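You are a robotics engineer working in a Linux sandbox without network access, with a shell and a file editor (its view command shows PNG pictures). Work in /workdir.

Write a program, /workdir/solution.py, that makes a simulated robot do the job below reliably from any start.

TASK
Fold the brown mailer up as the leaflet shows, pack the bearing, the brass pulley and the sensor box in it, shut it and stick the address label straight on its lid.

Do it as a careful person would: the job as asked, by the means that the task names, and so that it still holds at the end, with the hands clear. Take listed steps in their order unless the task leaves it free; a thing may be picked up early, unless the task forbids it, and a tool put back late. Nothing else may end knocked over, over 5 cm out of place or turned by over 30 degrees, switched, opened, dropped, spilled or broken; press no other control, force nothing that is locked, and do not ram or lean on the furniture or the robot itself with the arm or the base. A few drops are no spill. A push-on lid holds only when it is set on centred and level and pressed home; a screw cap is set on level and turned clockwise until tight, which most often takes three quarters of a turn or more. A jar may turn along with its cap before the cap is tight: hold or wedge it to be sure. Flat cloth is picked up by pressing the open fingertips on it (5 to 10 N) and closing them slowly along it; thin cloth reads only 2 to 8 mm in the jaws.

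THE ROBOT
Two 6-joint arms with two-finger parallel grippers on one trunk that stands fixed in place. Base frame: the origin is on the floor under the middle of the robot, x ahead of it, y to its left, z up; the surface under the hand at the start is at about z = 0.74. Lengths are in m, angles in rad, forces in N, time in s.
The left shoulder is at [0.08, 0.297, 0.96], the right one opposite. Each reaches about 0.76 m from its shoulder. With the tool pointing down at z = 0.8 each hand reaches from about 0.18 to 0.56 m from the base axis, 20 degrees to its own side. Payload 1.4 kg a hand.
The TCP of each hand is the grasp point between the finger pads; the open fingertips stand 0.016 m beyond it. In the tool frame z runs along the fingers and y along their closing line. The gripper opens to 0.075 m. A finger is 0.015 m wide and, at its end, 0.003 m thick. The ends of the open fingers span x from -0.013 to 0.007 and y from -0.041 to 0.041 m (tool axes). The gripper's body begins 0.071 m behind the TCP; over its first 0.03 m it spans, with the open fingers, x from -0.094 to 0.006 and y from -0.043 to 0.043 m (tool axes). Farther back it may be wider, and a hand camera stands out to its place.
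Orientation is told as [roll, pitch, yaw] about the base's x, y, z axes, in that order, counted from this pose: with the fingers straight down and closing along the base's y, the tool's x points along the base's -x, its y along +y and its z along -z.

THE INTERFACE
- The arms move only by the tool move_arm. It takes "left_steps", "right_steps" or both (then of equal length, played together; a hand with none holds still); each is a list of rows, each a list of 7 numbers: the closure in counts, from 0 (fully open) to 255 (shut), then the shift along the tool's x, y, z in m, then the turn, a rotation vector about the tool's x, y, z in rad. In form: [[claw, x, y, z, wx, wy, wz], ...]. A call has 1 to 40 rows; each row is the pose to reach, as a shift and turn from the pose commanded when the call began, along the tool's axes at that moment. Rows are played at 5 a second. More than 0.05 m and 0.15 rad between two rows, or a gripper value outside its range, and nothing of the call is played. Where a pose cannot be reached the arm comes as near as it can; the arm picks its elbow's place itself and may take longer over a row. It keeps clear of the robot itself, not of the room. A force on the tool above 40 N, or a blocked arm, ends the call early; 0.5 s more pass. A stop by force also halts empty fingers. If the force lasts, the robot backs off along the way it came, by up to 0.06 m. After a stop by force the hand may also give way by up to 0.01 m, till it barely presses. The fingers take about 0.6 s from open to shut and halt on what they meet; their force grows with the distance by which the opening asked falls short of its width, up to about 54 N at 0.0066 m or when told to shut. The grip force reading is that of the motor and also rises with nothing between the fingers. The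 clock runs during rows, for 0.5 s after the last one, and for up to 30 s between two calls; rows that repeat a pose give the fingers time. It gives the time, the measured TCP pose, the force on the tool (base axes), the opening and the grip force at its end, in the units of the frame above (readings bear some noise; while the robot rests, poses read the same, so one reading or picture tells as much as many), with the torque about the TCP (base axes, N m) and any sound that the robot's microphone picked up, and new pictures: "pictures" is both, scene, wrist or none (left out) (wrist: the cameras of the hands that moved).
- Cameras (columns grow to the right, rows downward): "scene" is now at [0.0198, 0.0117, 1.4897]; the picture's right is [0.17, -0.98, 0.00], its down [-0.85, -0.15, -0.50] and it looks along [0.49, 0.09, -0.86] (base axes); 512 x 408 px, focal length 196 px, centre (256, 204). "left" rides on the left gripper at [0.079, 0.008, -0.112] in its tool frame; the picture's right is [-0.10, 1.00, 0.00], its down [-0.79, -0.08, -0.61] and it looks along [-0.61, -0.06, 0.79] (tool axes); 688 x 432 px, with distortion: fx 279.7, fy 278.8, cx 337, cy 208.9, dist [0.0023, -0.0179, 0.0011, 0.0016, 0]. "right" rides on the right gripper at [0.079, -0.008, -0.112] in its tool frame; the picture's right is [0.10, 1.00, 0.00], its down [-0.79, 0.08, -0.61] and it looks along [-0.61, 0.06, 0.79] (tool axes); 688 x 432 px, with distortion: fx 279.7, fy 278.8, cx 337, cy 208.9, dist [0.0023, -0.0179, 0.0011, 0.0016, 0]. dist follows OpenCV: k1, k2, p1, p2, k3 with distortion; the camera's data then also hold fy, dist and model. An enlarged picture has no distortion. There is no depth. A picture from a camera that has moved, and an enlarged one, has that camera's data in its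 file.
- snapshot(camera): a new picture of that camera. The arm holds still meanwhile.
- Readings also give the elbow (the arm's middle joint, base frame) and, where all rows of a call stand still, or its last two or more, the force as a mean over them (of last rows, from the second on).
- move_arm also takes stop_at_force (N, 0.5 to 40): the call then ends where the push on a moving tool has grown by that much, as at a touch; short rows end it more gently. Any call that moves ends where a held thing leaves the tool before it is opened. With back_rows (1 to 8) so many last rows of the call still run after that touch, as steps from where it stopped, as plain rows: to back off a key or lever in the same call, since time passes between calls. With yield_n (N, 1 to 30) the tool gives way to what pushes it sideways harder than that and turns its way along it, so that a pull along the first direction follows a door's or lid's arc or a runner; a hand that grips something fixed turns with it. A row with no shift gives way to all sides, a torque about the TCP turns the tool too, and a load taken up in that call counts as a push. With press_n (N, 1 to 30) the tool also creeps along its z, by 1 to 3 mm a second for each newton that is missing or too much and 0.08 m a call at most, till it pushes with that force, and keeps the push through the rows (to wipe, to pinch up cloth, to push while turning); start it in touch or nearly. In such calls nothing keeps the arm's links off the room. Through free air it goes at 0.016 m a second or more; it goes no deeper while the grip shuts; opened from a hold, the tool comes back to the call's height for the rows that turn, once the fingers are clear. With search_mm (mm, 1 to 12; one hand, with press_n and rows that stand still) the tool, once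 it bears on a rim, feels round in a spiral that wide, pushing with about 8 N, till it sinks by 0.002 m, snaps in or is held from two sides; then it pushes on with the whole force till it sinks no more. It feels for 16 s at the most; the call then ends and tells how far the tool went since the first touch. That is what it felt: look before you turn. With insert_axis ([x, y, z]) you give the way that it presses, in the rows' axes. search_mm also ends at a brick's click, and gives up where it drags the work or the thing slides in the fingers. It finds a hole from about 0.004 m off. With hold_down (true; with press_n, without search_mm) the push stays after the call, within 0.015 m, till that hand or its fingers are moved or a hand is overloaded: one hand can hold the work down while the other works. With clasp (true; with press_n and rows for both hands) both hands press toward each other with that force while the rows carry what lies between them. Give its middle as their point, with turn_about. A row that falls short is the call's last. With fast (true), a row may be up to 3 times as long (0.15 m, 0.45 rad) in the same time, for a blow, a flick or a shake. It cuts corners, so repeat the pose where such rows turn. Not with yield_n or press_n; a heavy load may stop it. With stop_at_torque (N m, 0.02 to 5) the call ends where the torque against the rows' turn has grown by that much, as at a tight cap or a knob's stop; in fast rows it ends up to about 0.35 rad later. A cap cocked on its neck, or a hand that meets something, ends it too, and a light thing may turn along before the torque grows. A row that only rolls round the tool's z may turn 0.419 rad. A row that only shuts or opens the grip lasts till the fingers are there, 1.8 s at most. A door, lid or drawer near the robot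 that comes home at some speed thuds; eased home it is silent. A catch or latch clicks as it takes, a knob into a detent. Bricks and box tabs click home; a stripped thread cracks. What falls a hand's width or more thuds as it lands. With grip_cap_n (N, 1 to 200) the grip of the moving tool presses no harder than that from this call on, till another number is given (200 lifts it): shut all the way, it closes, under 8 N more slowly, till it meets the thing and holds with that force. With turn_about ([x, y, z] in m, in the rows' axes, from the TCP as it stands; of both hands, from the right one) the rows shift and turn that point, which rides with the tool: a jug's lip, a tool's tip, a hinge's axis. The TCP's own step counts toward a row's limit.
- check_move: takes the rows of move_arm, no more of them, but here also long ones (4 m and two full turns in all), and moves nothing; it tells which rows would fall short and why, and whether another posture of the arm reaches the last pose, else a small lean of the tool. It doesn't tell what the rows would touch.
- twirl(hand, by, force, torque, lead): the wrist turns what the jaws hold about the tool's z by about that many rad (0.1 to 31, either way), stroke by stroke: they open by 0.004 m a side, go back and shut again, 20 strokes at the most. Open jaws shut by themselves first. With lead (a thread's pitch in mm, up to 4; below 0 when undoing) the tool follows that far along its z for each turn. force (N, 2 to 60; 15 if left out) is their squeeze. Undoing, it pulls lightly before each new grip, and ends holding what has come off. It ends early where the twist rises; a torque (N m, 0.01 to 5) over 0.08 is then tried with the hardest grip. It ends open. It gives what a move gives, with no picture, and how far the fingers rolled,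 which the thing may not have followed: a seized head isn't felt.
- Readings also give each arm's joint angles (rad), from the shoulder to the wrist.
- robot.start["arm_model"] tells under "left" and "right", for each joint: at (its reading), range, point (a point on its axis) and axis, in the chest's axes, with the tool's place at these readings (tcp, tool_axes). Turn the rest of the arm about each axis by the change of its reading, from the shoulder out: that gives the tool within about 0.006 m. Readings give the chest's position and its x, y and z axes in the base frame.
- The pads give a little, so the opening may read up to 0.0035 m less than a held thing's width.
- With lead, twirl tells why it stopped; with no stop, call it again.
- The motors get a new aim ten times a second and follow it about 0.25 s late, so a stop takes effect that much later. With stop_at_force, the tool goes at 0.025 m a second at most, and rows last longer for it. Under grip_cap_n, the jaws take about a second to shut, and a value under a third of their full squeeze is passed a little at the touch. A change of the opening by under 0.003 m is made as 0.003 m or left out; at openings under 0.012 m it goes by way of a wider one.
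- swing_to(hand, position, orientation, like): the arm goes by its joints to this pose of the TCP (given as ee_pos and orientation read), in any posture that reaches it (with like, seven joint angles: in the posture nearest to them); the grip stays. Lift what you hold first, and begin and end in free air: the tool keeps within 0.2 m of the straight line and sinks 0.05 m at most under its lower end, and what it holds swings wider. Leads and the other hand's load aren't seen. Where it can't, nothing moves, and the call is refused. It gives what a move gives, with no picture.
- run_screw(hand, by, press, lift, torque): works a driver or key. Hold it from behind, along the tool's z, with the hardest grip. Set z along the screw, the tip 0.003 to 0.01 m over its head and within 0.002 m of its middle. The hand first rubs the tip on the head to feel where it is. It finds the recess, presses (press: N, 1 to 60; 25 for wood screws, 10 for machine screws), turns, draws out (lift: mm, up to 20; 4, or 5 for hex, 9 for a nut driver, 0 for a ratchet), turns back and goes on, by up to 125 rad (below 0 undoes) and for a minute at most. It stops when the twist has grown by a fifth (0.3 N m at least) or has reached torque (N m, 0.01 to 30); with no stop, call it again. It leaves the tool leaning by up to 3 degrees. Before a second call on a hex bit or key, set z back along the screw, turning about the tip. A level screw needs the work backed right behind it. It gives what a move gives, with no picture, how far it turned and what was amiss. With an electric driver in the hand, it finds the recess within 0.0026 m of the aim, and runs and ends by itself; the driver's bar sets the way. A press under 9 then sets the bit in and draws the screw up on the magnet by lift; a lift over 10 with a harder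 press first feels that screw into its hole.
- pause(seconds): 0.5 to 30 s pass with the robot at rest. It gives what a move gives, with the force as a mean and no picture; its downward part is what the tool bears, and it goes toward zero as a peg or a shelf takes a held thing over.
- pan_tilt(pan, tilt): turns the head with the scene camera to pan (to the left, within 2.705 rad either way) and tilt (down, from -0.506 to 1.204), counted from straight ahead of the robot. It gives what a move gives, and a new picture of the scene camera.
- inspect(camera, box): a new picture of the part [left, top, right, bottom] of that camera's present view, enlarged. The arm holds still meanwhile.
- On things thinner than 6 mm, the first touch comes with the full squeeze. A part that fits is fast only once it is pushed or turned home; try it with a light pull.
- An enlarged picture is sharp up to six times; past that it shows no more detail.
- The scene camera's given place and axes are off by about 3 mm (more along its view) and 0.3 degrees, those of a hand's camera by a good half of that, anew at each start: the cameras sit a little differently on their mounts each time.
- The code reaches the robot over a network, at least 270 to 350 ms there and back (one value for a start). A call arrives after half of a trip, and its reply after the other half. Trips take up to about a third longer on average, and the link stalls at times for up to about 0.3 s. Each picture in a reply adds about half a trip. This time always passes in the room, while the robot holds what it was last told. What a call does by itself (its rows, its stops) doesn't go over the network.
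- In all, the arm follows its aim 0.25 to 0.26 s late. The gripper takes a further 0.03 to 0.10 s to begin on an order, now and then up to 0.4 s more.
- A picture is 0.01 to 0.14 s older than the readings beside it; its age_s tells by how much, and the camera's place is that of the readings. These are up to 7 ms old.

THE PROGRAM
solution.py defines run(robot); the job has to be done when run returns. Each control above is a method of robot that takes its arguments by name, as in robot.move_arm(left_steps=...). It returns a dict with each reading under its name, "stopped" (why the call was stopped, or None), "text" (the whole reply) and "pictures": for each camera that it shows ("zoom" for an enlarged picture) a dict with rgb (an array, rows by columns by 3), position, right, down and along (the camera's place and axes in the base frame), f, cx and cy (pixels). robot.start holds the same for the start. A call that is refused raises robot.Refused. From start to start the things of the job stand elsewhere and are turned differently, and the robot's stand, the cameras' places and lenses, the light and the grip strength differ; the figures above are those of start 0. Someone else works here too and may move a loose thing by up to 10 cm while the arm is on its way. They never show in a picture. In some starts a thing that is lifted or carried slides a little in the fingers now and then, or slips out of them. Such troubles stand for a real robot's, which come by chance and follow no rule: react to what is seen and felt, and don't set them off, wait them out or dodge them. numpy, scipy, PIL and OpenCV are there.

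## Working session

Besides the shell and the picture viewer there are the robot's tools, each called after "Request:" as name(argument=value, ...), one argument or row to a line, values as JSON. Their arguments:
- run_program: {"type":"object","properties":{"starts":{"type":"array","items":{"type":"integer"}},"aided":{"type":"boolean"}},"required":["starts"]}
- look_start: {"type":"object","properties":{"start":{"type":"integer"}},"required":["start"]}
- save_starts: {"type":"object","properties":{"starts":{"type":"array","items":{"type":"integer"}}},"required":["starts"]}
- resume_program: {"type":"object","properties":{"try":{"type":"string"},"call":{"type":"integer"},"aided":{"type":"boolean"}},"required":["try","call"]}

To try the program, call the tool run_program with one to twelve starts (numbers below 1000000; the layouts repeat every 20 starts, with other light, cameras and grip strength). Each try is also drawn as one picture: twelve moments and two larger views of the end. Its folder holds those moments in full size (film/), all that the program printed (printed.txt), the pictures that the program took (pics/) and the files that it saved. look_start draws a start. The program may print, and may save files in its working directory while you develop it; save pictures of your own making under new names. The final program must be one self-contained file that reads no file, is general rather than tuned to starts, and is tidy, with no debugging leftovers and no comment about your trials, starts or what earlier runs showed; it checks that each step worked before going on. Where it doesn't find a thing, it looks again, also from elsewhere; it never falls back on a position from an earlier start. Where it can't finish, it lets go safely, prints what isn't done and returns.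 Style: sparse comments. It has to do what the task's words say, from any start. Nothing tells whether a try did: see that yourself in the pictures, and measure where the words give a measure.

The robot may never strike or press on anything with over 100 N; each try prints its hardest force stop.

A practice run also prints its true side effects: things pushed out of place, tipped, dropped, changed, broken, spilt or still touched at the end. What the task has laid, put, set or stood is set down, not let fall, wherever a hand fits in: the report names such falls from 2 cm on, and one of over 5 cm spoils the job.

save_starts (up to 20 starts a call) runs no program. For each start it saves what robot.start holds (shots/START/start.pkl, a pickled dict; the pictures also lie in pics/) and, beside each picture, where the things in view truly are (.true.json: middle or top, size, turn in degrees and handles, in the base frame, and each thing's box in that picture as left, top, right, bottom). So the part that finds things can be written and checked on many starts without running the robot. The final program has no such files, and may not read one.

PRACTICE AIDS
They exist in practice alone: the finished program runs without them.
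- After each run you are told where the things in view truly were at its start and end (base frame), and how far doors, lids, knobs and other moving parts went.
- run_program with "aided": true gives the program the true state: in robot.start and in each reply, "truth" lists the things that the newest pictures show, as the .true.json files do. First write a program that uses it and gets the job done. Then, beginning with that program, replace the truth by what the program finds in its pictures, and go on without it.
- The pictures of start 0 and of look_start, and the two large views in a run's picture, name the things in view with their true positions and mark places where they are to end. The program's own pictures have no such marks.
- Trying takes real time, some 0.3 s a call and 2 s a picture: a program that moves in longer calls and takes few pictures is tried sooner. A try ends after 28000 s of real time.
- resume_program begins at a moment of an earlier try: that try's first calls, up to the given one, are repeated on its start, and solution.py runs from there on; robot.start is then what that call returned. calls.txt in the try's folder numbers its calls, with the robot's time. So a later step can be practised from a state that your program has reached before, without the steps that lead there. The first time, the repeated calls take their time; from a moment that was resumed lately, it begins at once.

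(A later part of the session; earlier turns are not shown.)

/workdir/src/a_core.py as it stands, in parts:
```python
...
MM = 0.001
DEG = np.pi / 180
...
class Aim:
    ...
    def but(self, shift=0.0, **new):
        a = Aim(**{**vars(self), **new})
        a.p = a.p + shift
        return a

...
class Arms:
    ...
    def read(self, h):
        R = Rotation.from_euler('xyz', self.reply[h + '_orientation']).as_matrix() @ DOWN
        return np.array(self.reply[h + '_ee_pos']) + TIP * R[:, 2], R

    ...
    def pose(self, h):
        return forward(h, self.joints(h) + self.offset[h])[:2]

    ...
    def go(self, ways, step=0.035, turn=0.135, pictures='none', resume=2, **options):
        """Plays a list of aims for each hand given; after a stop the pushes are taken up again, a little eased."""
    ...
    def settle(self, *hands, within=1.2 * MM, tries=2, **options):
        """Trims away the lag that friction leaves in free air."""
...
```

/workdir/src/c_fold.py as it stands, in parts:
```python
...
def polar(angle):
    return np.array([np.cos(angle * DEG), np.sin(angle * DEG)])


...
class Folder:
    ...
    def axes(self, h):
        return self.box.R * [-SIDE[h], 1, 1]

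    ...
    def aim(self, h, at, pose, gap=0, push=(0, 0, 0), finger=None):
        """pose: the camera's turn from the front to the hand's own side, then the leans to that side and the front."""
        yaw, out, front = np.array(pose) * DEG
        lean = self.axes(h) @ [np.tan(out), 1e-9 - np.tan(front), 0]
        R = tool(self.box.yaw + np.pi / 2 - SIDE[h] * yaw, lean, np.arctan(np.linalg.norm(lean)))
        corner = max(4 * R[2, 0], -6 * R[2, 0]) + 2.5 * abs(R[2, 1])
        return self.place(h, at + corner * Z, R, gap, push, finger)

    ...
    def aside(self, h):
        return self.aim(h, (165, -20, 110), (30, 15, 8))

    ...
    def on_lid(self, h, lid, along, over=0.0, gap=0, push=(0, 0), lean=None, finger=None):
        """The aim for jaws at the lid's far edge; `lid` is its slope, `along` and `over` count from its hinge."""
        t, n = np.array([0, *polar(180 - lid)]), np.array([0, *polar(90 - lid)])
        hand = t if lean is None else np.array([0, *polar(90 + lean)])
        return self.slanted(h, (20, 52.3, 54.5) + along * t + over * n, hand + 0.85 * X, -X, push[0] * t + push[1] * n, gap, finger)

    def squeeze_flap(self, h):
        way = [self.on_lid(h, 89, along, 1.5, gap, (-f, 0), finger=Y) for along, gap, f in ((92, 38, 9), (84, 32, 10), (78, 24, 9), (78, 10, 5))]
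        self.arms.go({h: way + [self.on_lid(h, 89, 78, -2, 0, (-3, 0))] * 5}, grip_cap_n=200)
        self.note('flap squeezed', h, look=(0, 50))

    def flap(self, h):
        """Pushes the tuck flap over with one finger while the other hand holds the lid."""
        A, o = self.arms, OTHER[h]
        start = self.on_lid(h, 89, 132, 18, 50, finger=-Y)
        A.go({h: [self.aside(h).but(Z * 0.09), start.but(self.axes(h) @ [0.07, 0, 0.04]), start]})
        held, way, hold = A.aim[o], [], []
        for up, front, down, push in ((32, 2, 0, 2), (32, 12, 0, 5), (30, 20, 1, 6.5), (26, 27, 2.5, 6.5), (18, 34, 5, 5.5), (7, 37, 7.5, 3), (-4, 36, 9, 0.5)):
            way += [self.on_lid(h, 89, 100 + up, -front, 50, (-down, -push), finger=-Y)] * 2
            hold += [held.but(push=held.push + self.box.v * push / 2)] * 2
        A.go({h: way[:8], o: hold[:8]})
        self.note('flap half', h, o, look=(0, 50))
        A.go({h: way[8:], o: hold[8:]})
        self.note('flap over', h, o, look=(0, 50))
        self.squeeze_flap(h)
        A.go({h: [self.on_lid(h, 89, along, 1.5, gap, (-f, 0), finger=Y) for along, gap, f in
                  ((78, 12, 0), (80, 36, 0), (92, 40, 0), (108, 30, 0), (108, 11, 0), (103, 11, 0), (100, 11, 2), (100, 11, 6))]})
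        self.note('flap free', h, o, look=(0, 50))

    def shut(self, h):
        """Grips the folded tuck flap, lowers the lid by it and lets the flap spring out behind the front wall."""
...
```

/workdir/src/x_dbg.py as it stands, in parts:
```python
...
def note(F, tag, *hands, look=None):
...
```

```bash
cd /workdir; cat src/b_see.py; cat src/x_dbg.py; cat src/e5.py; cat mk lg wz
```

```text
# ---------------------------------------------------------------- cameras

class View:
    """A picture and the camera that took it."""

    def __init__(self, picture):
        self.rgb = np.asarray(picture['rgb'])
        self.at = np.array(picture['position'], float)
        self.R = Rotation.from_matrix(np.column_stack([picture[k] for k in ('right', 'down', 'along')])).as_matrix()
        self.f = np.array([picture['f'], picture.get('fy') or picture['f']])
        self.c = np.array([picture['cx'], picture['cy']]) - 0.5
        self.dist = picture.get('dist')
        self.size = np.array(self.rgb.shape[1::-1])
        im = cv2.GaussianBlur(self.rgb.astype(np.float32), (0, 0), 0.7)
        self.brown = np.clip(8 * (im[..., 0] - im[..., 2]) / (im[..., 0] + im[..., 2] + 40), -1, 1)

    def pixel(self, P, at=None, R=None):
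        v = (P - (self.at if at is None else at)) @ (self.R if R is None else R)
        z = np.maximum(v[..., 2], 1e-3)
        x, y = v[..., 0] / z, v[..., 1] / z
        if self.dist is not None:
            k1, k2, p1, p2, k3 = self.dist
            r = np.minimum(x * x + y * y, 2.6)
            g = 1 + r * (k1 + r * (k2 + r * k3))
            x, y = x * g + 2 * p1 * x * y + p2 * (r + 2 * x * x), y * g + p1 * (r + 2 * y * y) + 2 * p2 * x * y
        return np.stack([x, y], -1) * self.f + self.c

    def inside(self, q, margin=0):
        return ((q > margin) & (q < self.size - 1 - margin)).all(-1)


def sample(image, q):
    m = np.clip(q, -1e4, 1e4).astype(np.float32).reshape(len(q), -1, 2)
    return cv2.remap(image, m, None, cv2.INTER_LINEAR).reshape(q.shape[:-1] + image.shape[2:])


def edge_pixels(view, P, T, N, at=None, R=None):
    """Edge points in the picture, with the picture's outward normal at each."""
    q = view.pixel(P, at, R)
    t = view.pixel(P + T * MM, at, R) - q
    n = np.stack([t[:, 1], -t[:, 0]], 1) / (np.linalg.norm(t, axis=1)[:, None] + 1e-9)
    return q, n * np.sign((n * (view.pixel(P + N * MM, at, R) - q)).sum(1))[:, None]


def seek_edges(view, q, n, reach):
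    """Where card gives way to background along each normal."""
    d = np.arange(-reach - 2, reach + 2.01, 0.5)
    s = sample(view.brown, q[:, None] + n[:, None] * d[None, :, None])
    sharp = np.maximum(s[:, 2:-6] - s[:, 6:-2], 0)
    k = (s[:, :-8] - s[:, 8:] + sharp).argmax(1)
    i, d = np.arange(len(k)), d[4:-4]
    found = (s[i, k] > 0.15) & (s[i, k + 8] < -0.15) & view.inside(q, reach + 3)
    w = sharp ** 2 * (abs(d[None] - d[k][:, None]) <= 2)
    return q + n * ((w * d).sum(1) / (w.sum(1) + 1e-9))[:, None], found


def robust_step(f, x, prior, scale):
    r = f(x)
    J = np.stack([(f(x + e * 1e-5) - r) / 1e-5 for e in np.eye(len(x))], 1)
    w = 1 / (1 + (r / scale) ** 2)
    H = J.T @ (J * w[:, None]) + np.diag(prior)
    return x - np.linalg.solve(H, J.T @ (w * r)), r, H


# ---------------------------------------------------------------- the blank

CARD = 2.6 * MM
HALF_OUTLINE = [(0, -95), (7.5, -98.5), (11.5, -105.7), (86, -105.7), (86, -103.6), (107.5, -102.3), (133.3, -87.5),
                (133.3, -59.5), (129.5, -55.2), (130, -53.7), (143, -53.7), (143, -49.5), (200.5, -46.2),
                (200.5, -11), (200.5, 11), (200.5, 46.2), (143, 49.3), (143, 53.5), (130, 53.5), (129.5, 55.2),
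                (133.3, 59.5), (133.3, 87.5), (107.5, 102), (86, 103.3), (80.5, 107.5), (92.8, 112.9),
                (100.8, 119.5), (110.5, 131.5), (122, 150.9), (122, 183), (79, 199), (78.3, 205.3), (73, 206.5),
                (73, 231), (71.2, 239.5), (65.7, 247.4), (58, 251.7), (50, 253.2), (0, 253.2)]
OUTLINE = np.array(HALF_OUTLINE + [(-u, v) for u, v in HALF_OUTLINE[-2:0:-1]]) * MM


class Box:
    """The mailer's place: u runs to its right, v toward its lid, from the middle of its base."""

    def __init__(self, centre, yaw):
        self.centre, self.yaw = np.array([centre[0], centre[1], TABLE]), yaw
        self.R = rot(Z * yaw)
        self.u, self.v = self.R[:, 0], self.R[:, 1]

    def at(self, u, v, z=0.0):
        return self.centre + self.R @ np.array([u, v, z]) * MM


def flat_edges(box, step=0.006):
    P, T = [], []
    for a, b in zip(OUTLINE, np.roll(OUTLINE, -1, 0)):
        length = np.linalg.norm(b - a)
        if length > 0.009 and not (abs(a[0]) > 0.2 and max(abs(a[1]), abs(b[1])) < 0.012):
            n = max(1, int(length / step))
            t = (b - a) / length
            P += [[*(a + t * (0.003 + (length - 0.006) * (k + 0.5) / n)), 0.0024] for k in range(n)]
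            T += [[*t, 0]] * n
    T = np.array(T) @ box.R.T
    return box.centre + np.array(P) @ box.R.T, T, np.cross(T, Z)


def place_camera(view, box, span=7):
    """The camera's true place, from the outline of the flat blank."""
    P, T, N = flat_edges(box)

    def match(R):
        q, n = edge_pixels(view, P, T, N, R=R)
        return (sample(view.brown, q - 5 * n) - sample(view.brown, q + 5 * n)).sum()

    turns = np.arange(-span, span + 0.1)
    R = max((view.R @ rot(np.array([a, b, c]) * DEG) for a in turns for b in turns for c in (-3, 0, 3)), key=match)
    x = np.zeros(6)
    for reach in (12, 10, 8, 6, 4, 3, 3):
        q, n = edge_pixels(view, P, T, N, view.at + x[:3], rot(x[3:]) @ R)
        seen, ok = seek_edges(view, q, n, reach)
        if ok.sum() < 25:
            return None

        def miss(x):
            return ((view.pixel(P[ok], view.at + x[:3], rot(x[3:]) @ R) - seen[ok]) * n[ok]).sum(1)

        for _ in range(3):
            x, r, H = robust_step(miss, x, [1e3] * 3 + [10] * 3, reach / 5)
    if np.median(abs(r)) > 0.45:
        return None
    return view.at + x[:3], rot(x[3:]) @ R, np.linalg.inv(H)


class Calibration:
    """Fits one arm's joint errors and its camera's seat to the places found for that camera."""

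    def __init__(self, h):
        self.h, self.shots, self.x = h, [], np.zeros(12)

    def camera(self, q, place, axes, x):
        p, R = forward(self.h, q + x[:6])[:2]
        return p + R @ (place + x[6:9]), R @ rot(x[9:]) @ axes

    def mount(self, arms, view):
        p, R = arms.read(self.h)
        return arms.joints(self.h), R.T @ (view.at - p), R.T @ view.R

    def correct(self, arms, view):
        view.at, view.R = self.camera(*self.mount(arms, view), self.x)
        return view

    def add(self, arms, view, box):
        mount = self.mount(arms, view)
        fit = place_camera(self.correct(arms, view), box, 3 if self.shots else 7)
        if fit is None:
            return False
        spread = fit[2] * 0.1 + np.diag([0.001 ** 2] * 3 + [0.0035 ** 2] * 3)
        self.shots.append((mount, fit[0], fit[1], np.linalg.cholesky(np.linalg.inv(spread)).T))

        def miss(x):
            out = [x / ([0.05] * 6 + [0.0015] * 3 + [0.003] * 3)]
            for m, at, R, weight in self.shots:
                p, Q = self.camera(*m, x)
                out.append(weight @ np.r_[p - at, rotvec(Q @ R.T)])
            return np.concatenate(out)

        self.x = least_squares(miss, self.x, loss='soft_l1', f_scale=2.0).x
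        arms.offset[self.h] = self.x[:6].copy()
        return True


import sys, time, pickle
sys.stdout = open('log.txt', 'w', buffering=1)
np.set_printoptions(linewidth=200, suppress=True)
T0 = time.time()
TRUTH = {}


def show(A, h, tag=''):
    p, R = A.pose(h); a = A.aim[h]
    print('[%.0f/%.0f]' % (A.reply['time_s'], time.time() - T0), tag, h[0], np.round(p * 1000), 'err', np.round((p - a.p) * 1000, 1),
          'rot', np.round(rotvec(R @ a.R.T) / DEG, 1), 'F', np.round(A.force(h)), 'gap %.1f' % (A.gap(h) * 1000))


def angles(r):
    ab = lambda n: ''.join(w[0] for w in n.replace('brown mailer ', '').split()) if n != 'brown mailer lid' else 'lid'
    o = ' '.join('%s=%s' % (ab(t['name']), round(t['now'], 1) if 0.25 < abs(t['now']) < 5 or 'back wall' in t['name'] else round(t['now'])) for t in sorted(r.get('truth', []), key=lambda t: t['name']) if 'now' in t and abs(t['now']) > 1.9)
    for t in r.get('truth', []):
        if t['name'] == 'brown mailer': o += ' | %s yaw %s tilt %s' % (t['centre'], t['yaw'], t['tilt'])
    for key, name, sg in (('bw', 'back ear', 1), ('fw', 'front ear', -1), ('L', 'wing', 1)):
        if key + '=' in o: continue
        for t in r.get('truth', []):
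            if name in t['name'] and 'axis' in t and 'F' in TRUTH:
                ax = np.array(t['axis']); ax *= np.sign(ax[2])
                if ax[2] > 0.05: o += ' (%s %.1f)' % (key, np.arctan2(ax[2], sg * ax @ TRUTH['F'].box.v) / DEG); break
    if 'click' in r['text']: o += ' CLICK'
    return o


def truepose(r):
    m = [t for t in r['truth'] if t['name'] == 'brown mailer'][0]
    a0 = m['yaw'] * DEG
    d = [wrap(np.arctan2(t['axis'][1], t['axis'][0]) - a0, np.pi / 2) for t in r['truth'] if 'axis' in t and abs(t['axis'][2]) < 0.05]
    d = [x for x in d if abs(x) < 0.03]
    return np.array(m['centre'][:2] + [0.74]), a0 + (np.mean(d) if d else 0)


def peek(A, P, half=50, tag=''):
    if 'sp' not in TRUTH: TRUTH['sp'] = A.robot.snapshot(camera='scene')['pictures']['scene']
    p = TRUTH['sp']; d = P - np.array(p['position']); z = d @ p['along']
    c = np.array([p['cx'] + p['f'] * (d @ p['right']) / z, p['cy'] + p['f'] * (d @ p['down']) / z])
    b = half * 408 / 512
    r = A.robot.inspect(camera='scene', box=[int(c[0] - half), int(c[1] - b), int(c[0] + half), int(c[1] + b)])
    print('   ', tag, angles(r))
    return r


PARK = {h: Aim([0.25, 0.5 * SIDE[h], 0.99], DOWN, OPEN) for h in HANDS}


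def calibrate(A, box):
    cal = {h: Calibration(h) for h in HANDS}
    mid = box.at(0, 50)
    x = np.clip(mid[0], 0.33, 0.40); y = np.clip(mid[1], -0.08, 0.08)
    poses = [((0, .10, .10), -20), ((0, .13, .07), -70), ((-.03, .11, .12), -45)]
    for k, (d, yaw) in enumerate(poses):
        A.go({h: [Aim(np.array([x + d[0], y + d[1] * SIDE[h], TABLE + d[2]]), tool(yaw * DEG * SIDE[h], Y * SIDE[h], 0.15 if k != 1 else 0), OPEN)] for h in HANDS}, step=0.045, pictures='wrist')
        for h in HANDS:
            ok = cal[h].add(A, View(A.reply['pictures'][h]), box)
    for h in HANDS:
        print(h, len(cal[h].shots), np.round(cal[h].x[:6] / DEG, 2), np.round(cal[h].x[6:9] * 1000, 1))
        A.aim[h] = Aim(*A.pose(h), OPEN)
    return cal


class Counted:
    def __init__(self, robot):
        self.r, self.n, self.last = robot, 0, robot.start
        self.start, self.Refused = robot.start, robot.Refused

    def __getattr__(self, name):
        def call(**k):
            self.n += 1
            self.last = getattr(self.r, name)(**k)
            return self.last
        return call


def note(F, tag, *hands, look=None):
    A = F.arms; o = '%3d [%.0f] %s:' % (A.robot.n, A.reply['time_s'], tag)
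    for h in hands:
        p, R = A.pose(h); a = A.aim[h]; M = F.axes(h)
        o += ' %s %s err %s gap %.0f F %s' % (h[0], np.round(M.T @ (p - F.box.centre) * 1000).astype(int), np.round(M.T @ (p - a.p) * 1000).astype(int), A.gap(h) * 1000, np.round(M.T @ A.force(h)).astype(int))
        if tag == 'landed': o += ' rise %.1f' % (F.rise[h] * 1000)
    if 'click' in A.reply['text']: o += ' CLICK'
    print(o)
    if look is not None:
        r = peek(A, F.box.centre + F.axes(hands[0]) @ [look[0] * 0.5, look[1] * 0.5, 30] * MM, 42)


class Pk(pickle.Pickler):
    def persistent_id(self, o):
        return o.__name__ if isinstance(o, type) and o.__module__ == Pk.__module__ else None

    def reducer_override(self, o):
        if type(o).__module__ == Pk.__module__ and not isinstance(o, type):
            return type(o).__new__, (type(o),), vars(o)
        return NotImplemented


class Upk(pickle.Unpickler):
    def persistent_load(self, name):
        return globals()[name]


def staged(robot, make, stages):
    try:
        staged_(robot, make, stages)
    except Exception:
        import traceback; print(traceback.format_exc()[-900:])
    try:
        A = TRUTH['F'].arms
        if TRUTH.get('park', False):
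            A.go({h: [A.aim[h].but(push=0 * Z, twist=0 * Z), A.aim[h].but(Z * 0.08, push=0 * Z, twist=0 * Z), Aim([0.3, 0.56 * SIDE[h], 1.02], tool(0, -X - Y * SIDE[h], 0.9), 0.03)] for h in HANDS}, step=0.048, turn=0.145)
    except Exception as e:
        print(e)
    robot.pan_tilt(pan=2.5, tilt=-0.5)


def staged_(robot, make, stages):
    import glob, os
    robot = Counted(robot); key = lambda r: (r['time_s'], tuple(r['left_ee_pos']), tuple(r['right_ee_pos']))
    k0 = 0
    if robot.start['time_s'] > 0:
        flat = lambda k: np.r_[k[0] / 200, k[1], k[2]]
        files = [f for f in sorted(glob.glob('/workdir/runs/*_%s/state_*.pkl' % os.getcwd().split('_')[-1]), reverse=True)
                 if abs(float(f[:-4].split('_')[-1]) - robot.start['time_s']) < 3] or sorted(glob.glob('/workdir/runs/*/state_*.pkl'), reverse=True)[:40]
        d, st = min(((np.linalg.norm(flat(s[0]) - flat(key(robot.start))), s) for s in (Upk(open(f, 'rb')).load() for f in files)), key=lambda x: x[0])
        print('resumed', st[1], 'mismatch %.4f' % d, robot.start['time_s'], st[0][0])
        _, done, robot.n, sa, sf = st
        F = make(robot, False); F.arms.__dict__.update(sa); F.__dict__.update(sf)
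        k0 = [n for n, _ in stages].index(done) + 1
    else:
        F = make(robot, True)
    TRUTH['F'] = F
    for name, fn in stages[k0:]:
        fn(F)
        if robot.last is not F.arms.reply: F.arms.reply = robot.pause(seconds=0.5)
        print('== after', name, 'call', robot.n, 'real %d' % (time.time() - T0))
        plain = lambda o, skip: {k: v for k, v in vars(o).items() if k not in skip}
        save = (key(F.arms.reply), name, robot.n, plain(F.arms, ('robot', 'reply')), plain(F, ('arms', 'robot')))
        with open('state_%s_%.1f.pkl' % (name, F.arms.reply["time_s"]), 'wb') as f: Pk(f).dump(save)


def tipzoom(A, h):
    c = (340, 175)
    A.robot.inspect(camera=h, box=[c[0] - 110, c[1] - 70, c[0] + 110, c[1] + 68])


def hpeek(F, cam, P, half=80, tag=''):
    A = F.arms
    p, R = A.pose(cam); s = SIDE[cam]
    at = p + R @ (np.array([0.079, 0.008 * s, -0.112 - TIP]))
    M = R @ np.array([[-0.10 * s, 1, 0], [-0.79, -0.08 * s, -0.61], [-0.61, -0.06 * s, 0.79]]).T
    d = M.T @ (P - at); c = np.array([337, 209]) + 279 * d[:2] / d[2]
    b = half * 432 / 688
    c = np.clip(c, [half, b], [688 - half, 432 - b])
    r = A.robot.inspect(camera=cam, box=[int(c[0] - half), int(c[1] - b), int(c[0] + half), int(c[1] + b)])
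    print('   ', tag, angles(r))
    return r


Folder.note = note


def make(robot, fresh):
    A = Arms(robot)
    return Folder(A, Box(*truepose(robot.start)) if fresh else None)


def cal(F):
    F.arms.robot.pan_tilt(pan=0, tilt=1.1)
    F.cal = calibrate(F.arms, F.box)
    F.w = 'left' if F.box.at(0, 150)[1] > 0 else 'right'
    F.o = OTHER[F.w]


def relook(F):
    r = peek(F.arms, F.box.at(0, 30), 70, 'relook')
    if any(t['name'] == 'brown mailer' for t in r['truth']): F.box = Box(*truepose(r))


def back(F):
    F.arms.go({F.w: [F.aside(F.w)]}); relook(F); F.back_wall(F.w)


def ears1(F):
    F.arms.go({F.w: [F.aside(F.w)], F.o: F.clear(F.o, 0.04) + [F.aside(F.o)]}); relook(F)
    F.steady(F.o, Box((0.405, 0.03), -90 * DEG)); print(F.box.centre); relook(F)
    F.ear(F.w, 1); F.ear(F.w, -1)


def swap(F):
    A = F.arms
    F.let_go(F.o); relook(F)
    F.hold_side(F.w, Box((0.405, -0.01), -90 * DEG)); relook(F)


def ears2(F):
    F.ear(F.o, 1); F.ear(F.o, -1)


def lid0(F):
    F.arms.go({F.o: F.clear(F.o, 0.06) + [F.aside(F.o)]})
    F.hold_side(F.w, Box((0.415, 0.02), -90 * DEG)); F.let_go(F.w); relook(F)


def wing1(F):
    F.hold_lid('left'); F.note('lid held', 'left'); F.wing('right')


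def wing2(F):
    F.arms.go({'left': [F.by_wing('left', 56, 0, gap) for gap in (0, 30, 44, 44)]}); F.wing('left')


STAGES = [('cal', cal), ('lift', lambda F: F.front_wall(F.w)), ('front', lambda F: (relook(F), F.front_over(F.w))), ('back', back), ('ears1', ears1),
    ('again', lambda F: F.ear(F.w, 1)), ('upright', lambda F: F.upright(F.w)), ('top1', lambda F: F.side_top(F.w)), ('side1', lambda F: F.side_wall(F.w)), ('down1', lambda F: F.side_down(F.w)),
    ('swap', swap), ('ears2', ears2), ('top2', lambda F: (relook(F), F.side_top(F.o))), ('side2', lambda F: F.side_wall(F.o)), ('down2', lambda F: F.side_down(F.o)),
    ('lid0', lid0), ('wing1', wing1), ('flap', lambda F: F.flap('right')), ('wing2', wing2), ('shut', lambda F: F.shut(F.w))]


def run(robot):
    staged(robot, make, STAGES)
#!/bin/bash
cd /workdir; cat src/a_core.py src/b_see.py src/c_fold.py src/x_dbg.py src/$1.py > solution.py; python3 -m py_compile solution.py
python3 dev/fake.py
#!/usr/bin/env python3
import sys,glob,re
for f in sorted(glob.glob('/workdir/runs/%s*/log.txt'%sys.argv[1])):
    print('##',f.split('/')[-2]); print(re.sub(' +',' ',re.sub(r' [a-z]+=-?0(?![.\d])','',open(f).read())),end='')
#!/usr/bin/env python3
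import sys,glob,os
from PIL import Image
kind=sys.argv[2]
fs=[f for f in sorted(glob.glob('/workdir/runs/%s*/pics/*zoom.png'%sys.argv[1])) if kind=='a' or (Image.open(f).width>600)==(kind=='w')]
if len(sys.argv)>5: fs=eval('fs[%s]'%sys.argv[5])
os.system('python3 /workdir/dev/mont.py %s %s %s'%(sys.argv[3],sys.argv[4],' '.join(fs)))
```

```bash
cd /workdir; ./mk e5 | tail -3
```

```text
smoke ok: == after shut call 205 real 13
```

Request:
resume_program(
  try="063_start1",
  call=147,
  aided=true,
)

```text
start 1: the program ran to its end; ended at 419 s after 42 calls; force stops 0; side effects: none; picture: runs/064_start1/film.png
truly, at the start (base frame, m): brown mailer middle [0.371, -0.027, 0.741], turned -99.0 degrees; bearing middle [0.399, 0.262, 0.749], turned -117.0 degrees; brown mailer inside top [0.375, -0.028, 0.743], turned -99.0 degrees; brass pulley middle [0.486, 0.278, 0.753], turned -111.0 degrees; sensor box middle [0.547, 0.114, 0.753], turned 149.0 degrees; address label middle [0.46, -0.329, 0.815], turned -91.0 degrees; brown mailer right front ear middle [0.278, -0.121, 0.741], turned to -0.0 degrees (shut 90.0, open 0.0); brown mailer right outer wall middle [0.353, -0.141, 0.741], turned to -0.0 degrees (shut 90.0, open 0.0); brown mailer right wall top middle [0.348, -0.17, 0.741], turned to -0.0 degrees (shut 90.0, open 0.0); brown mailer front wall middle [0.294, -0.015, 0.741], turned to 0.0 degrees (shut 90.0, open 0.0); brown mailer right inner wall middle [0.343, -0.199, 0.741], turned to -0.0 degrees (shut 90.0, open 0.0); brown mailer right back ear middle [0.43, -0.145, 0.741], turned to 0.0 degrees (shut 90.0, open 0.0); brown mailer left front ear middle [0.313, 0.091, 0.741], turned to -0.0 degrees (shut 90.0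, open 0.0); brown mailer back wall middle [0.448, -0.04, 0.741], turned to -0.0 degrees (shut 90.0, open 0.0); brown mailer left inner wall middle [0.399, 0.144, 0.741], turned to -0.0 degrees (shut 90.0, open 0.0); brown mailer left wall top middle [0.394, 0.116, 0.741], turned to -0.0 degrees (shut 90.0, open 0.0)
truly, at the end (base frame, m): brown mailer middle [0.297, 0.012, 0.742], turned -115.0 degrees; bearing middle [0.399, 0.262, 0.749], turned -117.0 degrees; brown mailer inside top [0.301, 0.01, 0.743], turned -115.0 degrees; brass pulley middle [0.486, 0.278, 0.753], turned -111.0 degrees; sensor box middle [0.561, 0.112, 0.753], turned 155.0 degrees; address label middle [0.46, -0.329, 0.815], turned -91.0 degrees; brown mailer left lid wing middle [0.349, 0.093, 0.829], turned to -9.2 degrees (shut 90.0, open 0.0); brown mailer left wall top middle [0.333, 0.089, 0.794], turned to 95.0 degrees (shut 90.0, open 0.0); brown mailer left outer wall middle [0.334, 0.092, 0.768], turned to 89.5 degrees (shut 90.0, open 0.0); brown mailer left inner wall middle [0.331, 0.086, 0.768], turned to 84.2 degrees (shut 90.0, open 0.0); brown mailer left front ear middle [0.306, 0.101, 0.767], turned to 89.4 degrees (shut 90.0, open 0.0); brown mailer right lid wing middle [0.264, -0.059, 0.812], turned to 87.5 degrees (shut 90.0, open 0.0); brown mailer right wall top middle [0.262, -0.066, 0.795], turned to 85.8 degrees (shut 90.0, open 0.0); brown mailer back wall middle [0.344, -0.009, 0.768], turned to 91.4 degrees (shut 90.0, open 0.0); brown mailer right outer wall middle [0.261, -0.069, 0.768], turned to 89.5 degrees (shut 90.0, open 0.0); brown mailer right inner wall middle [0.264, -0.062, 0.769], turned to 93.4 degrees (shut 90.0, open 0.0)
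truly, parts that move: brown mailer right front ear turns from 90 (shut) to 0 (open) degrees: -0 at the start, -0 to 89.8 on the way, 89.4 at the end; brown mailer right outer wall turns from 90 (shut) to 0 (open) degrees: -0 at the start, -0 to 90.4 on the way, 89.5 at the end; brown mailer right wall top turns from 90 (shut) to 0 (open) degrees: -0 at the start, -0 to 87.3 on the way, 85.8 at the end; brown mailer front wall turns from 90 (shut) to 0 (open) degrees: 0 at the start, 0 to 89.5 on the way, 89.5 at the end; brown mailer right inner wall turns from 90 (shut) to 0 (open) degrees: -0 at the start, -0 to 93.9 on the way, 93.4 at the end; brown mailer right back ear turns from 90 (shut) to 0 (open) degrees: 0 at the start, 0 to 0 on the way, 0 at the end; brown mailer left front ear turns from 90 (shut) to 0 (open) degrees: -0 at the start, -0 to 89.4 on the way, 89.4 at the end; brown mailer back wall turns from 90 (shut) to 0 (open) degrees: -0 at the start, -0 to 91.5 on the way, 91.4 at the end
```

```bash
cd /workdir; ./lg 064; ./wz 064 s 5 0.6 -15:
```

```text
## 064_start1
resumed lid0 mismatch 0.0003 336.2 336.2
148 [344] lid held: l [ 56 51 104] err [ 0 -2 -5] gap 2 F [1 1 6]
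149 [348] wing over: r [ 52 50 108] err [ 0 -3 1] gap 54 F [ 2 -4 0] l [ 57 51 104] err [ 1 -2 -5] gap 2 F [-1 -1 6]
 liw=95 low=90 lwt=84 riw=93 rlw=138 row=90 rwt=86 | [0.405, 0.017, 0.742] yaw -92.0 tilt 0 (L 90.6)
152 [352] wing squeezed: r [ 50 46 107] err [-1 0 0] gap 17 F [0 1 0] l [ 57 51 104] err [ 1 -2 -5] gap 2 F [0 0 6]
 liw=95 low=90 lwt=84 riw=93 rlw=156 row=90 rwt=86 | [0.406, 0.017, 0.742] yaw -92.0 tilt 0 (L 90.0)
154 [356] wing free: r [166 -19 111] err [1 1 2] gap 0 F [-2 4 1] l [ 57 51 104] err [ 1 -2 -5] gap 2 F [-1 -1 6]
 bw=89.7 lfe=89 liw=95 low=90 lwt=84 rlw=86 rwt=86 | [0.406, 0.017, 0.742] yaw -92.0 tilt 0 (fw 89.4) (L 90.0)
== after wing1 call 156 real 99
158 [365] flap half: r [ 17 55 182] err [-3 7 5] gap 49 F [-1 9 5] l [ 57 47 104] err [ 1 -6 -5] gap 2 F [ 2 -7 7]
 bw=90.1 fw=89 lfe=89 liw=95 llw=2.4 low=90 lwt=84 lid=4.4 rlw=86 tf=15 | [0.402, 0.02, 0.741] yaw -95.0 tilt 0 (L 94.6)
160 [368] flap over: r [ 22 64 159] err [ 2 25 11] gap 50 F [ 2 3 12] l [ 56 46 104] err [ 0 -7 -5] gap 2 F [ 2 -2 9]
 bw=90.4 lfe=89 liw=95 llw=2.7 low=90 lwt=84 lid=4.4 rlw=86 rwt=86 tf=21 | [0.402, 0.019, 0.742] yaw -95.0 tilt 0 (fw 89.4) (L 94.6)
162 [371] flap squeezed: r [ 30 57 127] err [10 8 -3] gap 0 F [ 3 -3 1]
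 bw=91.4 lfe=89 liw=95 llw=3.0 low=90 lwt=85 lid=2.1 rlw=85 rwt=86 tf=11 | [0.403, 0.018, 0.742] yaw -95.0 tilt 0 (fw 89.4) (L 93.4)
164 [374] flap free: r [ 29 53 144] err [ 9 7 -8] gap 10 F [0 2 3] l [ 55 47 104] err [-1 -6 -5] gap 2 F [ 1 -2 8]
 bw=91.2 lfe=89 liw=95 llw=2.5 low=90 lwt=85 rlw=85 rwt=86 tf=19 | [0.403, 0.017, 0.742] yaw -94.0 tilt 0 (fw 89.4) (L 92.9)
== after flap call 166 real 156
168 [382] wing over: l [ 47 50 109] err [-5 -3 0] gap 54 F [2 1 1] r [ 36 39 126] err [ 16 -8 -25] gap 11 F [1 1 1]
 bw=91.1 lfe=89 liw=95 low=90 lwt=85 rlw=85 rwt=86 tf=8 | [0.389, 0.017, 0.741] yaw -101.0 tilt 0 (fw 89.4) (L 92.3)
170 [384] wing squeezed: l [ 48 44 108] err [-3 -2 -1] gap 17 F [0 1 0] r [ 36 39 126] err [ 16 -8 -25] gap 11 F [1 0 1]
 bw=91.0 lfe=89 liw=95 low=90 lwt=85 rlw=85 rwt=86 tf=8 | [0.39, 0.017, 0.742] yaw -102.0 tilt 0 (fw 89.4) (L 92.3)
172 [390] wing free: l [164 -20 110] err [-1 0 -1] gap 0 F [-1 2 0] r [ 36 38 126] err [ 16 -8 -26] gap 11 F [0 1 1]
 bw=91.0 lfe=89 liw=95 low=90 lwt=85 rlw=85 rwt=86 tf=8 | [0.39, 0.017, 0.742] yaw -103.0 tilt 0 (fw 89.4) (L 92.3)
== after wing2 call 174 real 192
176 [397] flap squeezed: r [ 30 38 110] err [ 10 -11 -20] gap 0 F [ 0 -1 0]
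 bw=91.1 lfe=89 liw=95 low=90 lwt=85 rlw=85 rwt=86 tf=8 | [0.356, 0.02, 0.741] yaw -109.0 tilt 0 (fw 89.4) (L 92.3)
178 [401] lowered: r [ 17 -17 94] err [-3 -6 -3] gap 0 F [-2 0 4]
 bw=91.4 fw=90 llw=-4.1 lwt=86 lid=53 riw=93 rlw=88 row=90 rwt=86 tf=9 | [0.354, 0.007, 0.742] yaw -111.0 tilt 0 (L 142.2)
180 [404] entered: r [ 18 -22 80] err [-2 9 14] gap 20 F [1 0 4]
 bw=91.4 fw=90 llw=-6 lwt=88 lid=57 riw=93 rlw=88 row=90 rwt=86 tf=8 | [0.35, 0.004, 0.741] yaw -111.0 tilt 0 (L 146.1)
182 [406] unrolled: r [ 11 -39 80] err [-9 12 15] gap 56 F [0 1 6]
 bw=91.5 liw=91 llw=-3.5 lwt=88 lid=54 riw=93 rlw=88 row=90 rwt=86 tf=8 | [0.309, 0.015, 0.741] yaw -113.0 tilt 0 (L 143.1)
184 [409] home: r [ 10 -46 63] err [-10 7 15] gap 56 F [ 1 1 16]
 bw=91.5 liw=84 llw=-24 low=89 lwt=95 lid=88 riw=93 rlw=89 row=90 rwt=86 | [0.309, 0.015, 0.741] yaw -113.0 tilt 0
186 [413] off: r [162 -20 110] err [-3 0 1] gap 0 F [ 2 -2 1]
 bw=91.4 lfe=89 liw=84 llw=-9 low=90 lwt=95 riw=93 rlw=88 row=90 rwt=86 | [0.297, 0.012, 0.742] yaw -115.0 tilt 0 (fw 89.4) (L 137.6)
== after shut call 188 real 239
```

View /tmp/m.png

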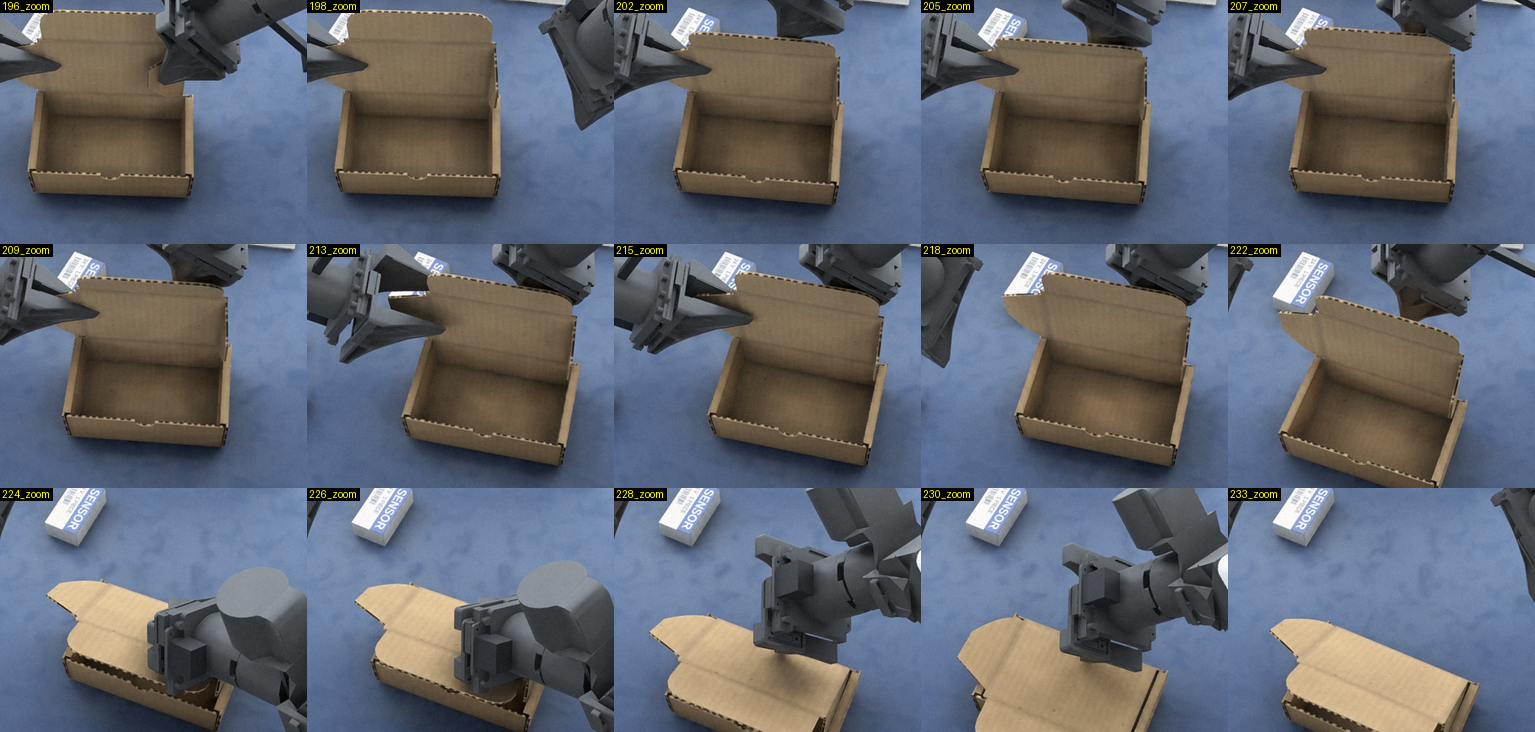

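```bash
cd /workdir; python3 - <<'E'
s=open('src/c_fold.py').read()
a=s.index("        start = self.on_lid(h, 89, 132, 18, 50, finger=-Y)")
b=s.index("        self.squeeze_flap(h)\n        A.go({h: [self.on_lid(h, 89, along, 1.5, gap, (-f, 0), finger=Y) for along, gap, f in\n                  ((78, 12")
s=s[:a]+'''
        def at(t, force):
            up, front = 36 * polar(t)
            return self.on_lid(h, 89, 100 + up, 2 - front, 50, force * polar(-90 - t), finger=-Y)

        start = self.on_lid(h, 89, 137, 18, 50, finger=-Y)
        A.go({h: [self.aside(h).but(Z * 0.09), start.but(self.axes(h) @ [0.07, 0, 0.04]), start]})
        A.settle(h)
        held, force, t = A.aim[o], 9.0, 0
        A.go({h: [at(0, 2), at(0, 5)], o: [held.but(push=held.push + self.box.v * f) for f in (1, 4)]})
        for _ in range(9):
            way = [at(min(t + ahead, 108), force) for ahead in (10, 20, 30, 30)]
            A.go({h: way, o: [held.but(push=held.push - self.box.v * (a.push @ self.box.v)) for a in way]})
            tip = (A.pose(h)[0] - at(90, 0).p) / MM
            was, t = t, np.arctan2(36 - tip @ self.box.v, tip[2]) / DEG
            self.note('flap %.0f force %.1f' % (t, force), h, o, look=(0, 50))
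            force += np.clip((was + 30 - t) / 12, -1, 2)
            if t > 98:
                break
'''+s[b:]
open('src/c_fold.py','w').write(s)
s=open('src/e5.py').read()
s=s.replace(", ('wing2', wing2), ('shut', lambda F: F.shut(F.w))]","]\nLATER = [('wing2', wing2), ('shut', lambda F: F.shut(F.w))]")
open('src/e5.py','w').write(s)
E
./mk e5
```

```text
smoke ok: == after flap call 184 real 13
```

Request:
resume_program(
  try="064_start1",
  call=156,
  aided=true,
)

```text
start 1: the program ran to its end; ended at 385 s after 17 calls; force stops 0; side effects: spares box lid is still touched; spares box flap is still touched; spares box left dust is still touched; picture: runs/065_start1/film.png
truly, at the start (base frame, m): brown mailer middle [0.371, -0.027, 0.741], turned -99.0 degrees; bearing middle [0.399, 0.262, 0.749], turned -117.0 degrees; brown mailer inside top [0.375, -0.028, 0.743], turned -99.0 degrees; brass pulley middle [0.486, 0.278, 0.753], turned -111.0 degrees; sensor box middle [0.547, 0.114, 0.753], turned 149.0 degrees; address label middle [0.46, -0.329, 0.815], turned -91.0 degrees; brown mailer right front ear middle [0.278, -0.121, 0.741], turned to -0.0 degrees (shut 90.0, open 0.0); brown mailer right outer wall middle [0.353, -0.141, 0.741], turned to -0.0 degrees (shut 90.0, open 0.0); brown mailer right wall top middle [0.348, -0.17, 0.741], turned to -0.0 degrees (shut 90.0, open 0.0); brown mailer front wall middle [0.294, -0.015, 0.741], turned to 0.0 degrees (shut 90.0, open 0.0); brown mailer right inner wall middle [0.343, -0.199, 0.741], turned to -0.0 degrees (shut 90.0, open 0.0); brown mailer right back ear middle [0.43, -0.145, 0.741], turned to 0.0 degrees (shut 90.0, open 0.0); brown mailer left front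 ear middle [0.313, 0.091, 0.741], turned to -0.0 degrees (shut 90.0, open 0.0); brown mailer back wall middle [0.448, -0.04, 0.741], turned to -0.0 degrees (shut 90.0, open 0.0); brown mailer left inner wall middle [0.399, 0.144, 0.741], turned to -0.0 degrees (shut 90.0, open 0.0); brown mailer left wall top middle [0.394, 0.116, 0.741], turned to -0.0 degrees (shut 90.0, open 0.0)
truly, at the end (base frame, m): brown mailer middle [0.395, 0.013, 0.743], turned -94.0 degrees; bearing middle [0.399, 0.262, 0.749], turned -117.0 degrees; brown mailer inside top [0.399, 0.013, 0.745], turned -94.0 degrees; brass pulley middle [0.486, 0.278, 0.753], turned -111.0 degrees; sensor box middle [0.561, 0.112, 0.753], turned 155.0 degrees; address label middle [0.46, -0.329, 0.815], turned -91.0 degrees; brown mailer left lid wing middle [0.451, 0.108, 0.845], turned to 0.7 degrees (shut 90.0, open 0.0); brown mailer tuck flap middle [0.437, 0.013, 0.874], turned to 158.4 degrees (shut 90.0, open 0.0); brown mailer lid middle [0.446, 0.012, 0.846], turned to -1.0 degrees (shut 90.0, open 0.0); brown mailer right lid wing middle [0.422, -0.066, 0.848], turned to 85.4 degrees (shut 90.0, open 0.0); brown mailer left wall top middle [0.4, 0.099, 0.795], turned to 84.5 degrees (shut 90.0, open 0.0); brown mailer left inner wall middle [0.4, 0.095, 0.77], turned to 94.6 degrees (shut 90.0, open 0.0); brown mailer left outer wall middle [0.4, 0.102, 0.768], turned to 89.5 degrees (shut 90.0, open 0.0); brown mailer back wall middle [0.446, 0.01, 0.77], turned to 90.9 degrees (shut 90.0, open 0.0); brown mailer right wall top middle [0.39, -0.071, 0.798], turned to 85.8 degrees (shut 90.0, open 0.0); brown mailer right back ear middle [0.418, -0.073, 0.77], turned to 89.4 degrees (shut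 90.0, open 0.0)
truly, parts that move: brown mailer right front ear turns from 90 (shut) to 0 (open) degrees: -0 at the start, -0 to -0 on the way, -0 at the end; brown mailer right outer wall turns from 90 (shut) to 0 (open) degrees: -0 at the start, -0 to 89.5 on the way, 89.5 at the end; brown mailer right wall top turns from 90 (shut) to 0 (open) degrees: -0 at the start, -0 to 85.9 on the way, 85.8 at the end; brown mailer front wall turns from 90 (shut) to 0 (open) degrees: 0 at the start, 0 to 89.4 on the way, 89.4 at the end; brown mailer right inner wall turns from 90 (shut) to 0 (open) degrees: -0 at the start, -0 to 93.3 on the way, 93.3 at the end; brown mailer right back ear turns from 90 (shut) to 0 (open) degrees: 0 at the start, 0 to 89.4 on the way, 89.4 at the end; brown mailer left front ear turns from 90 (shut) to 0 (open) degrees: -0 at the start, -0 to -0 on the way, -0 at the end; brown mailer back wall turns from 90 (shut) to 0 (open) degrees: -0 at the start, -0 to 91.4 on the way, 90.9 at the end
```

```bash
cd /workdir; ./lg 065; ./wz 065 s 4 0.7 -8:
```

```text
## 065_start1
resumed wing1 mismatch 0.0003 358.1 358.1
161 [367] flap 49 force 9.0: r [ 16 48 176] err [ -4 -11 -6] gap 49 F [-1 8 4] l [ 57 54 104] err [ 1 1 -5] gap 2 F [ 2 -8 5]
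 bw=90.0 fw=89 lbe=89 liw=95 llw=4.3 low=90 lwt=84 lid=7 rlw=86 tf=36 | [0.409, 0.02, 0.741] yaw -96.0 tilt 0 (L 96.9)
164 [370] flap 88 force 8.0: r [ 17 44 152] err [-3 1 -5] gap 50 F [-2 3 6] l [ 56 52 104] err [ 0 -1 -5] gap 2 F [ 1 -2 5]
 bw=90.2 lbe=89 liw=95 llw=3.6 low=90 lwt=84 lid=5 rlw=86 rwt=86 tf=97 | [0.409, 0.019, 0.741] yaw -95.0 tilt 0 (L 95.7)
166 [373] flap 128 force 7.3: r [ 27 46 127] err [ 7 2 -14] gap 50 F [0 0 3] l [ 54 51 104] err [-2 -2 -5] gap 2 F [0 3 7]
 bw=90.6 lbe=89 liw=95 llw=2.3 low=90 lwt=84 lid=3.5 rlw=86 rwt=86 tf=134 | [0.411, 0.017, 0.741] yaw -93.0 tilt 0 (L 94.0)
168 [376] flap squeezed: r [ 29 43 116] err [ 9 -6 -13] gap 12 F [ 2 -2 0]
 bw=91.4 lbe=89 liw=95 low=90 lwt=84 rlw=86 rwt=86 tf=166 | [0.407, 0.016, 0.742] yaw -93.0 tilt 0 (L 92.9)
170 [380] flap free: r [ 28 36 139] err [ 8 -11 -13] gap 11 F [1 1 7] l [ 52 40 104] err [ -4 -13 -4] gap 2 F [0 1 8]
 bw=91.0 lbe=89 liw=95 low=90 lwt=84 rlw=85 rwt=86 tf=158 | [0.395, 0.013, 0.743] yaw -94.0 tilt 1 (L 90.0)
== after flap call 172 real 130
```

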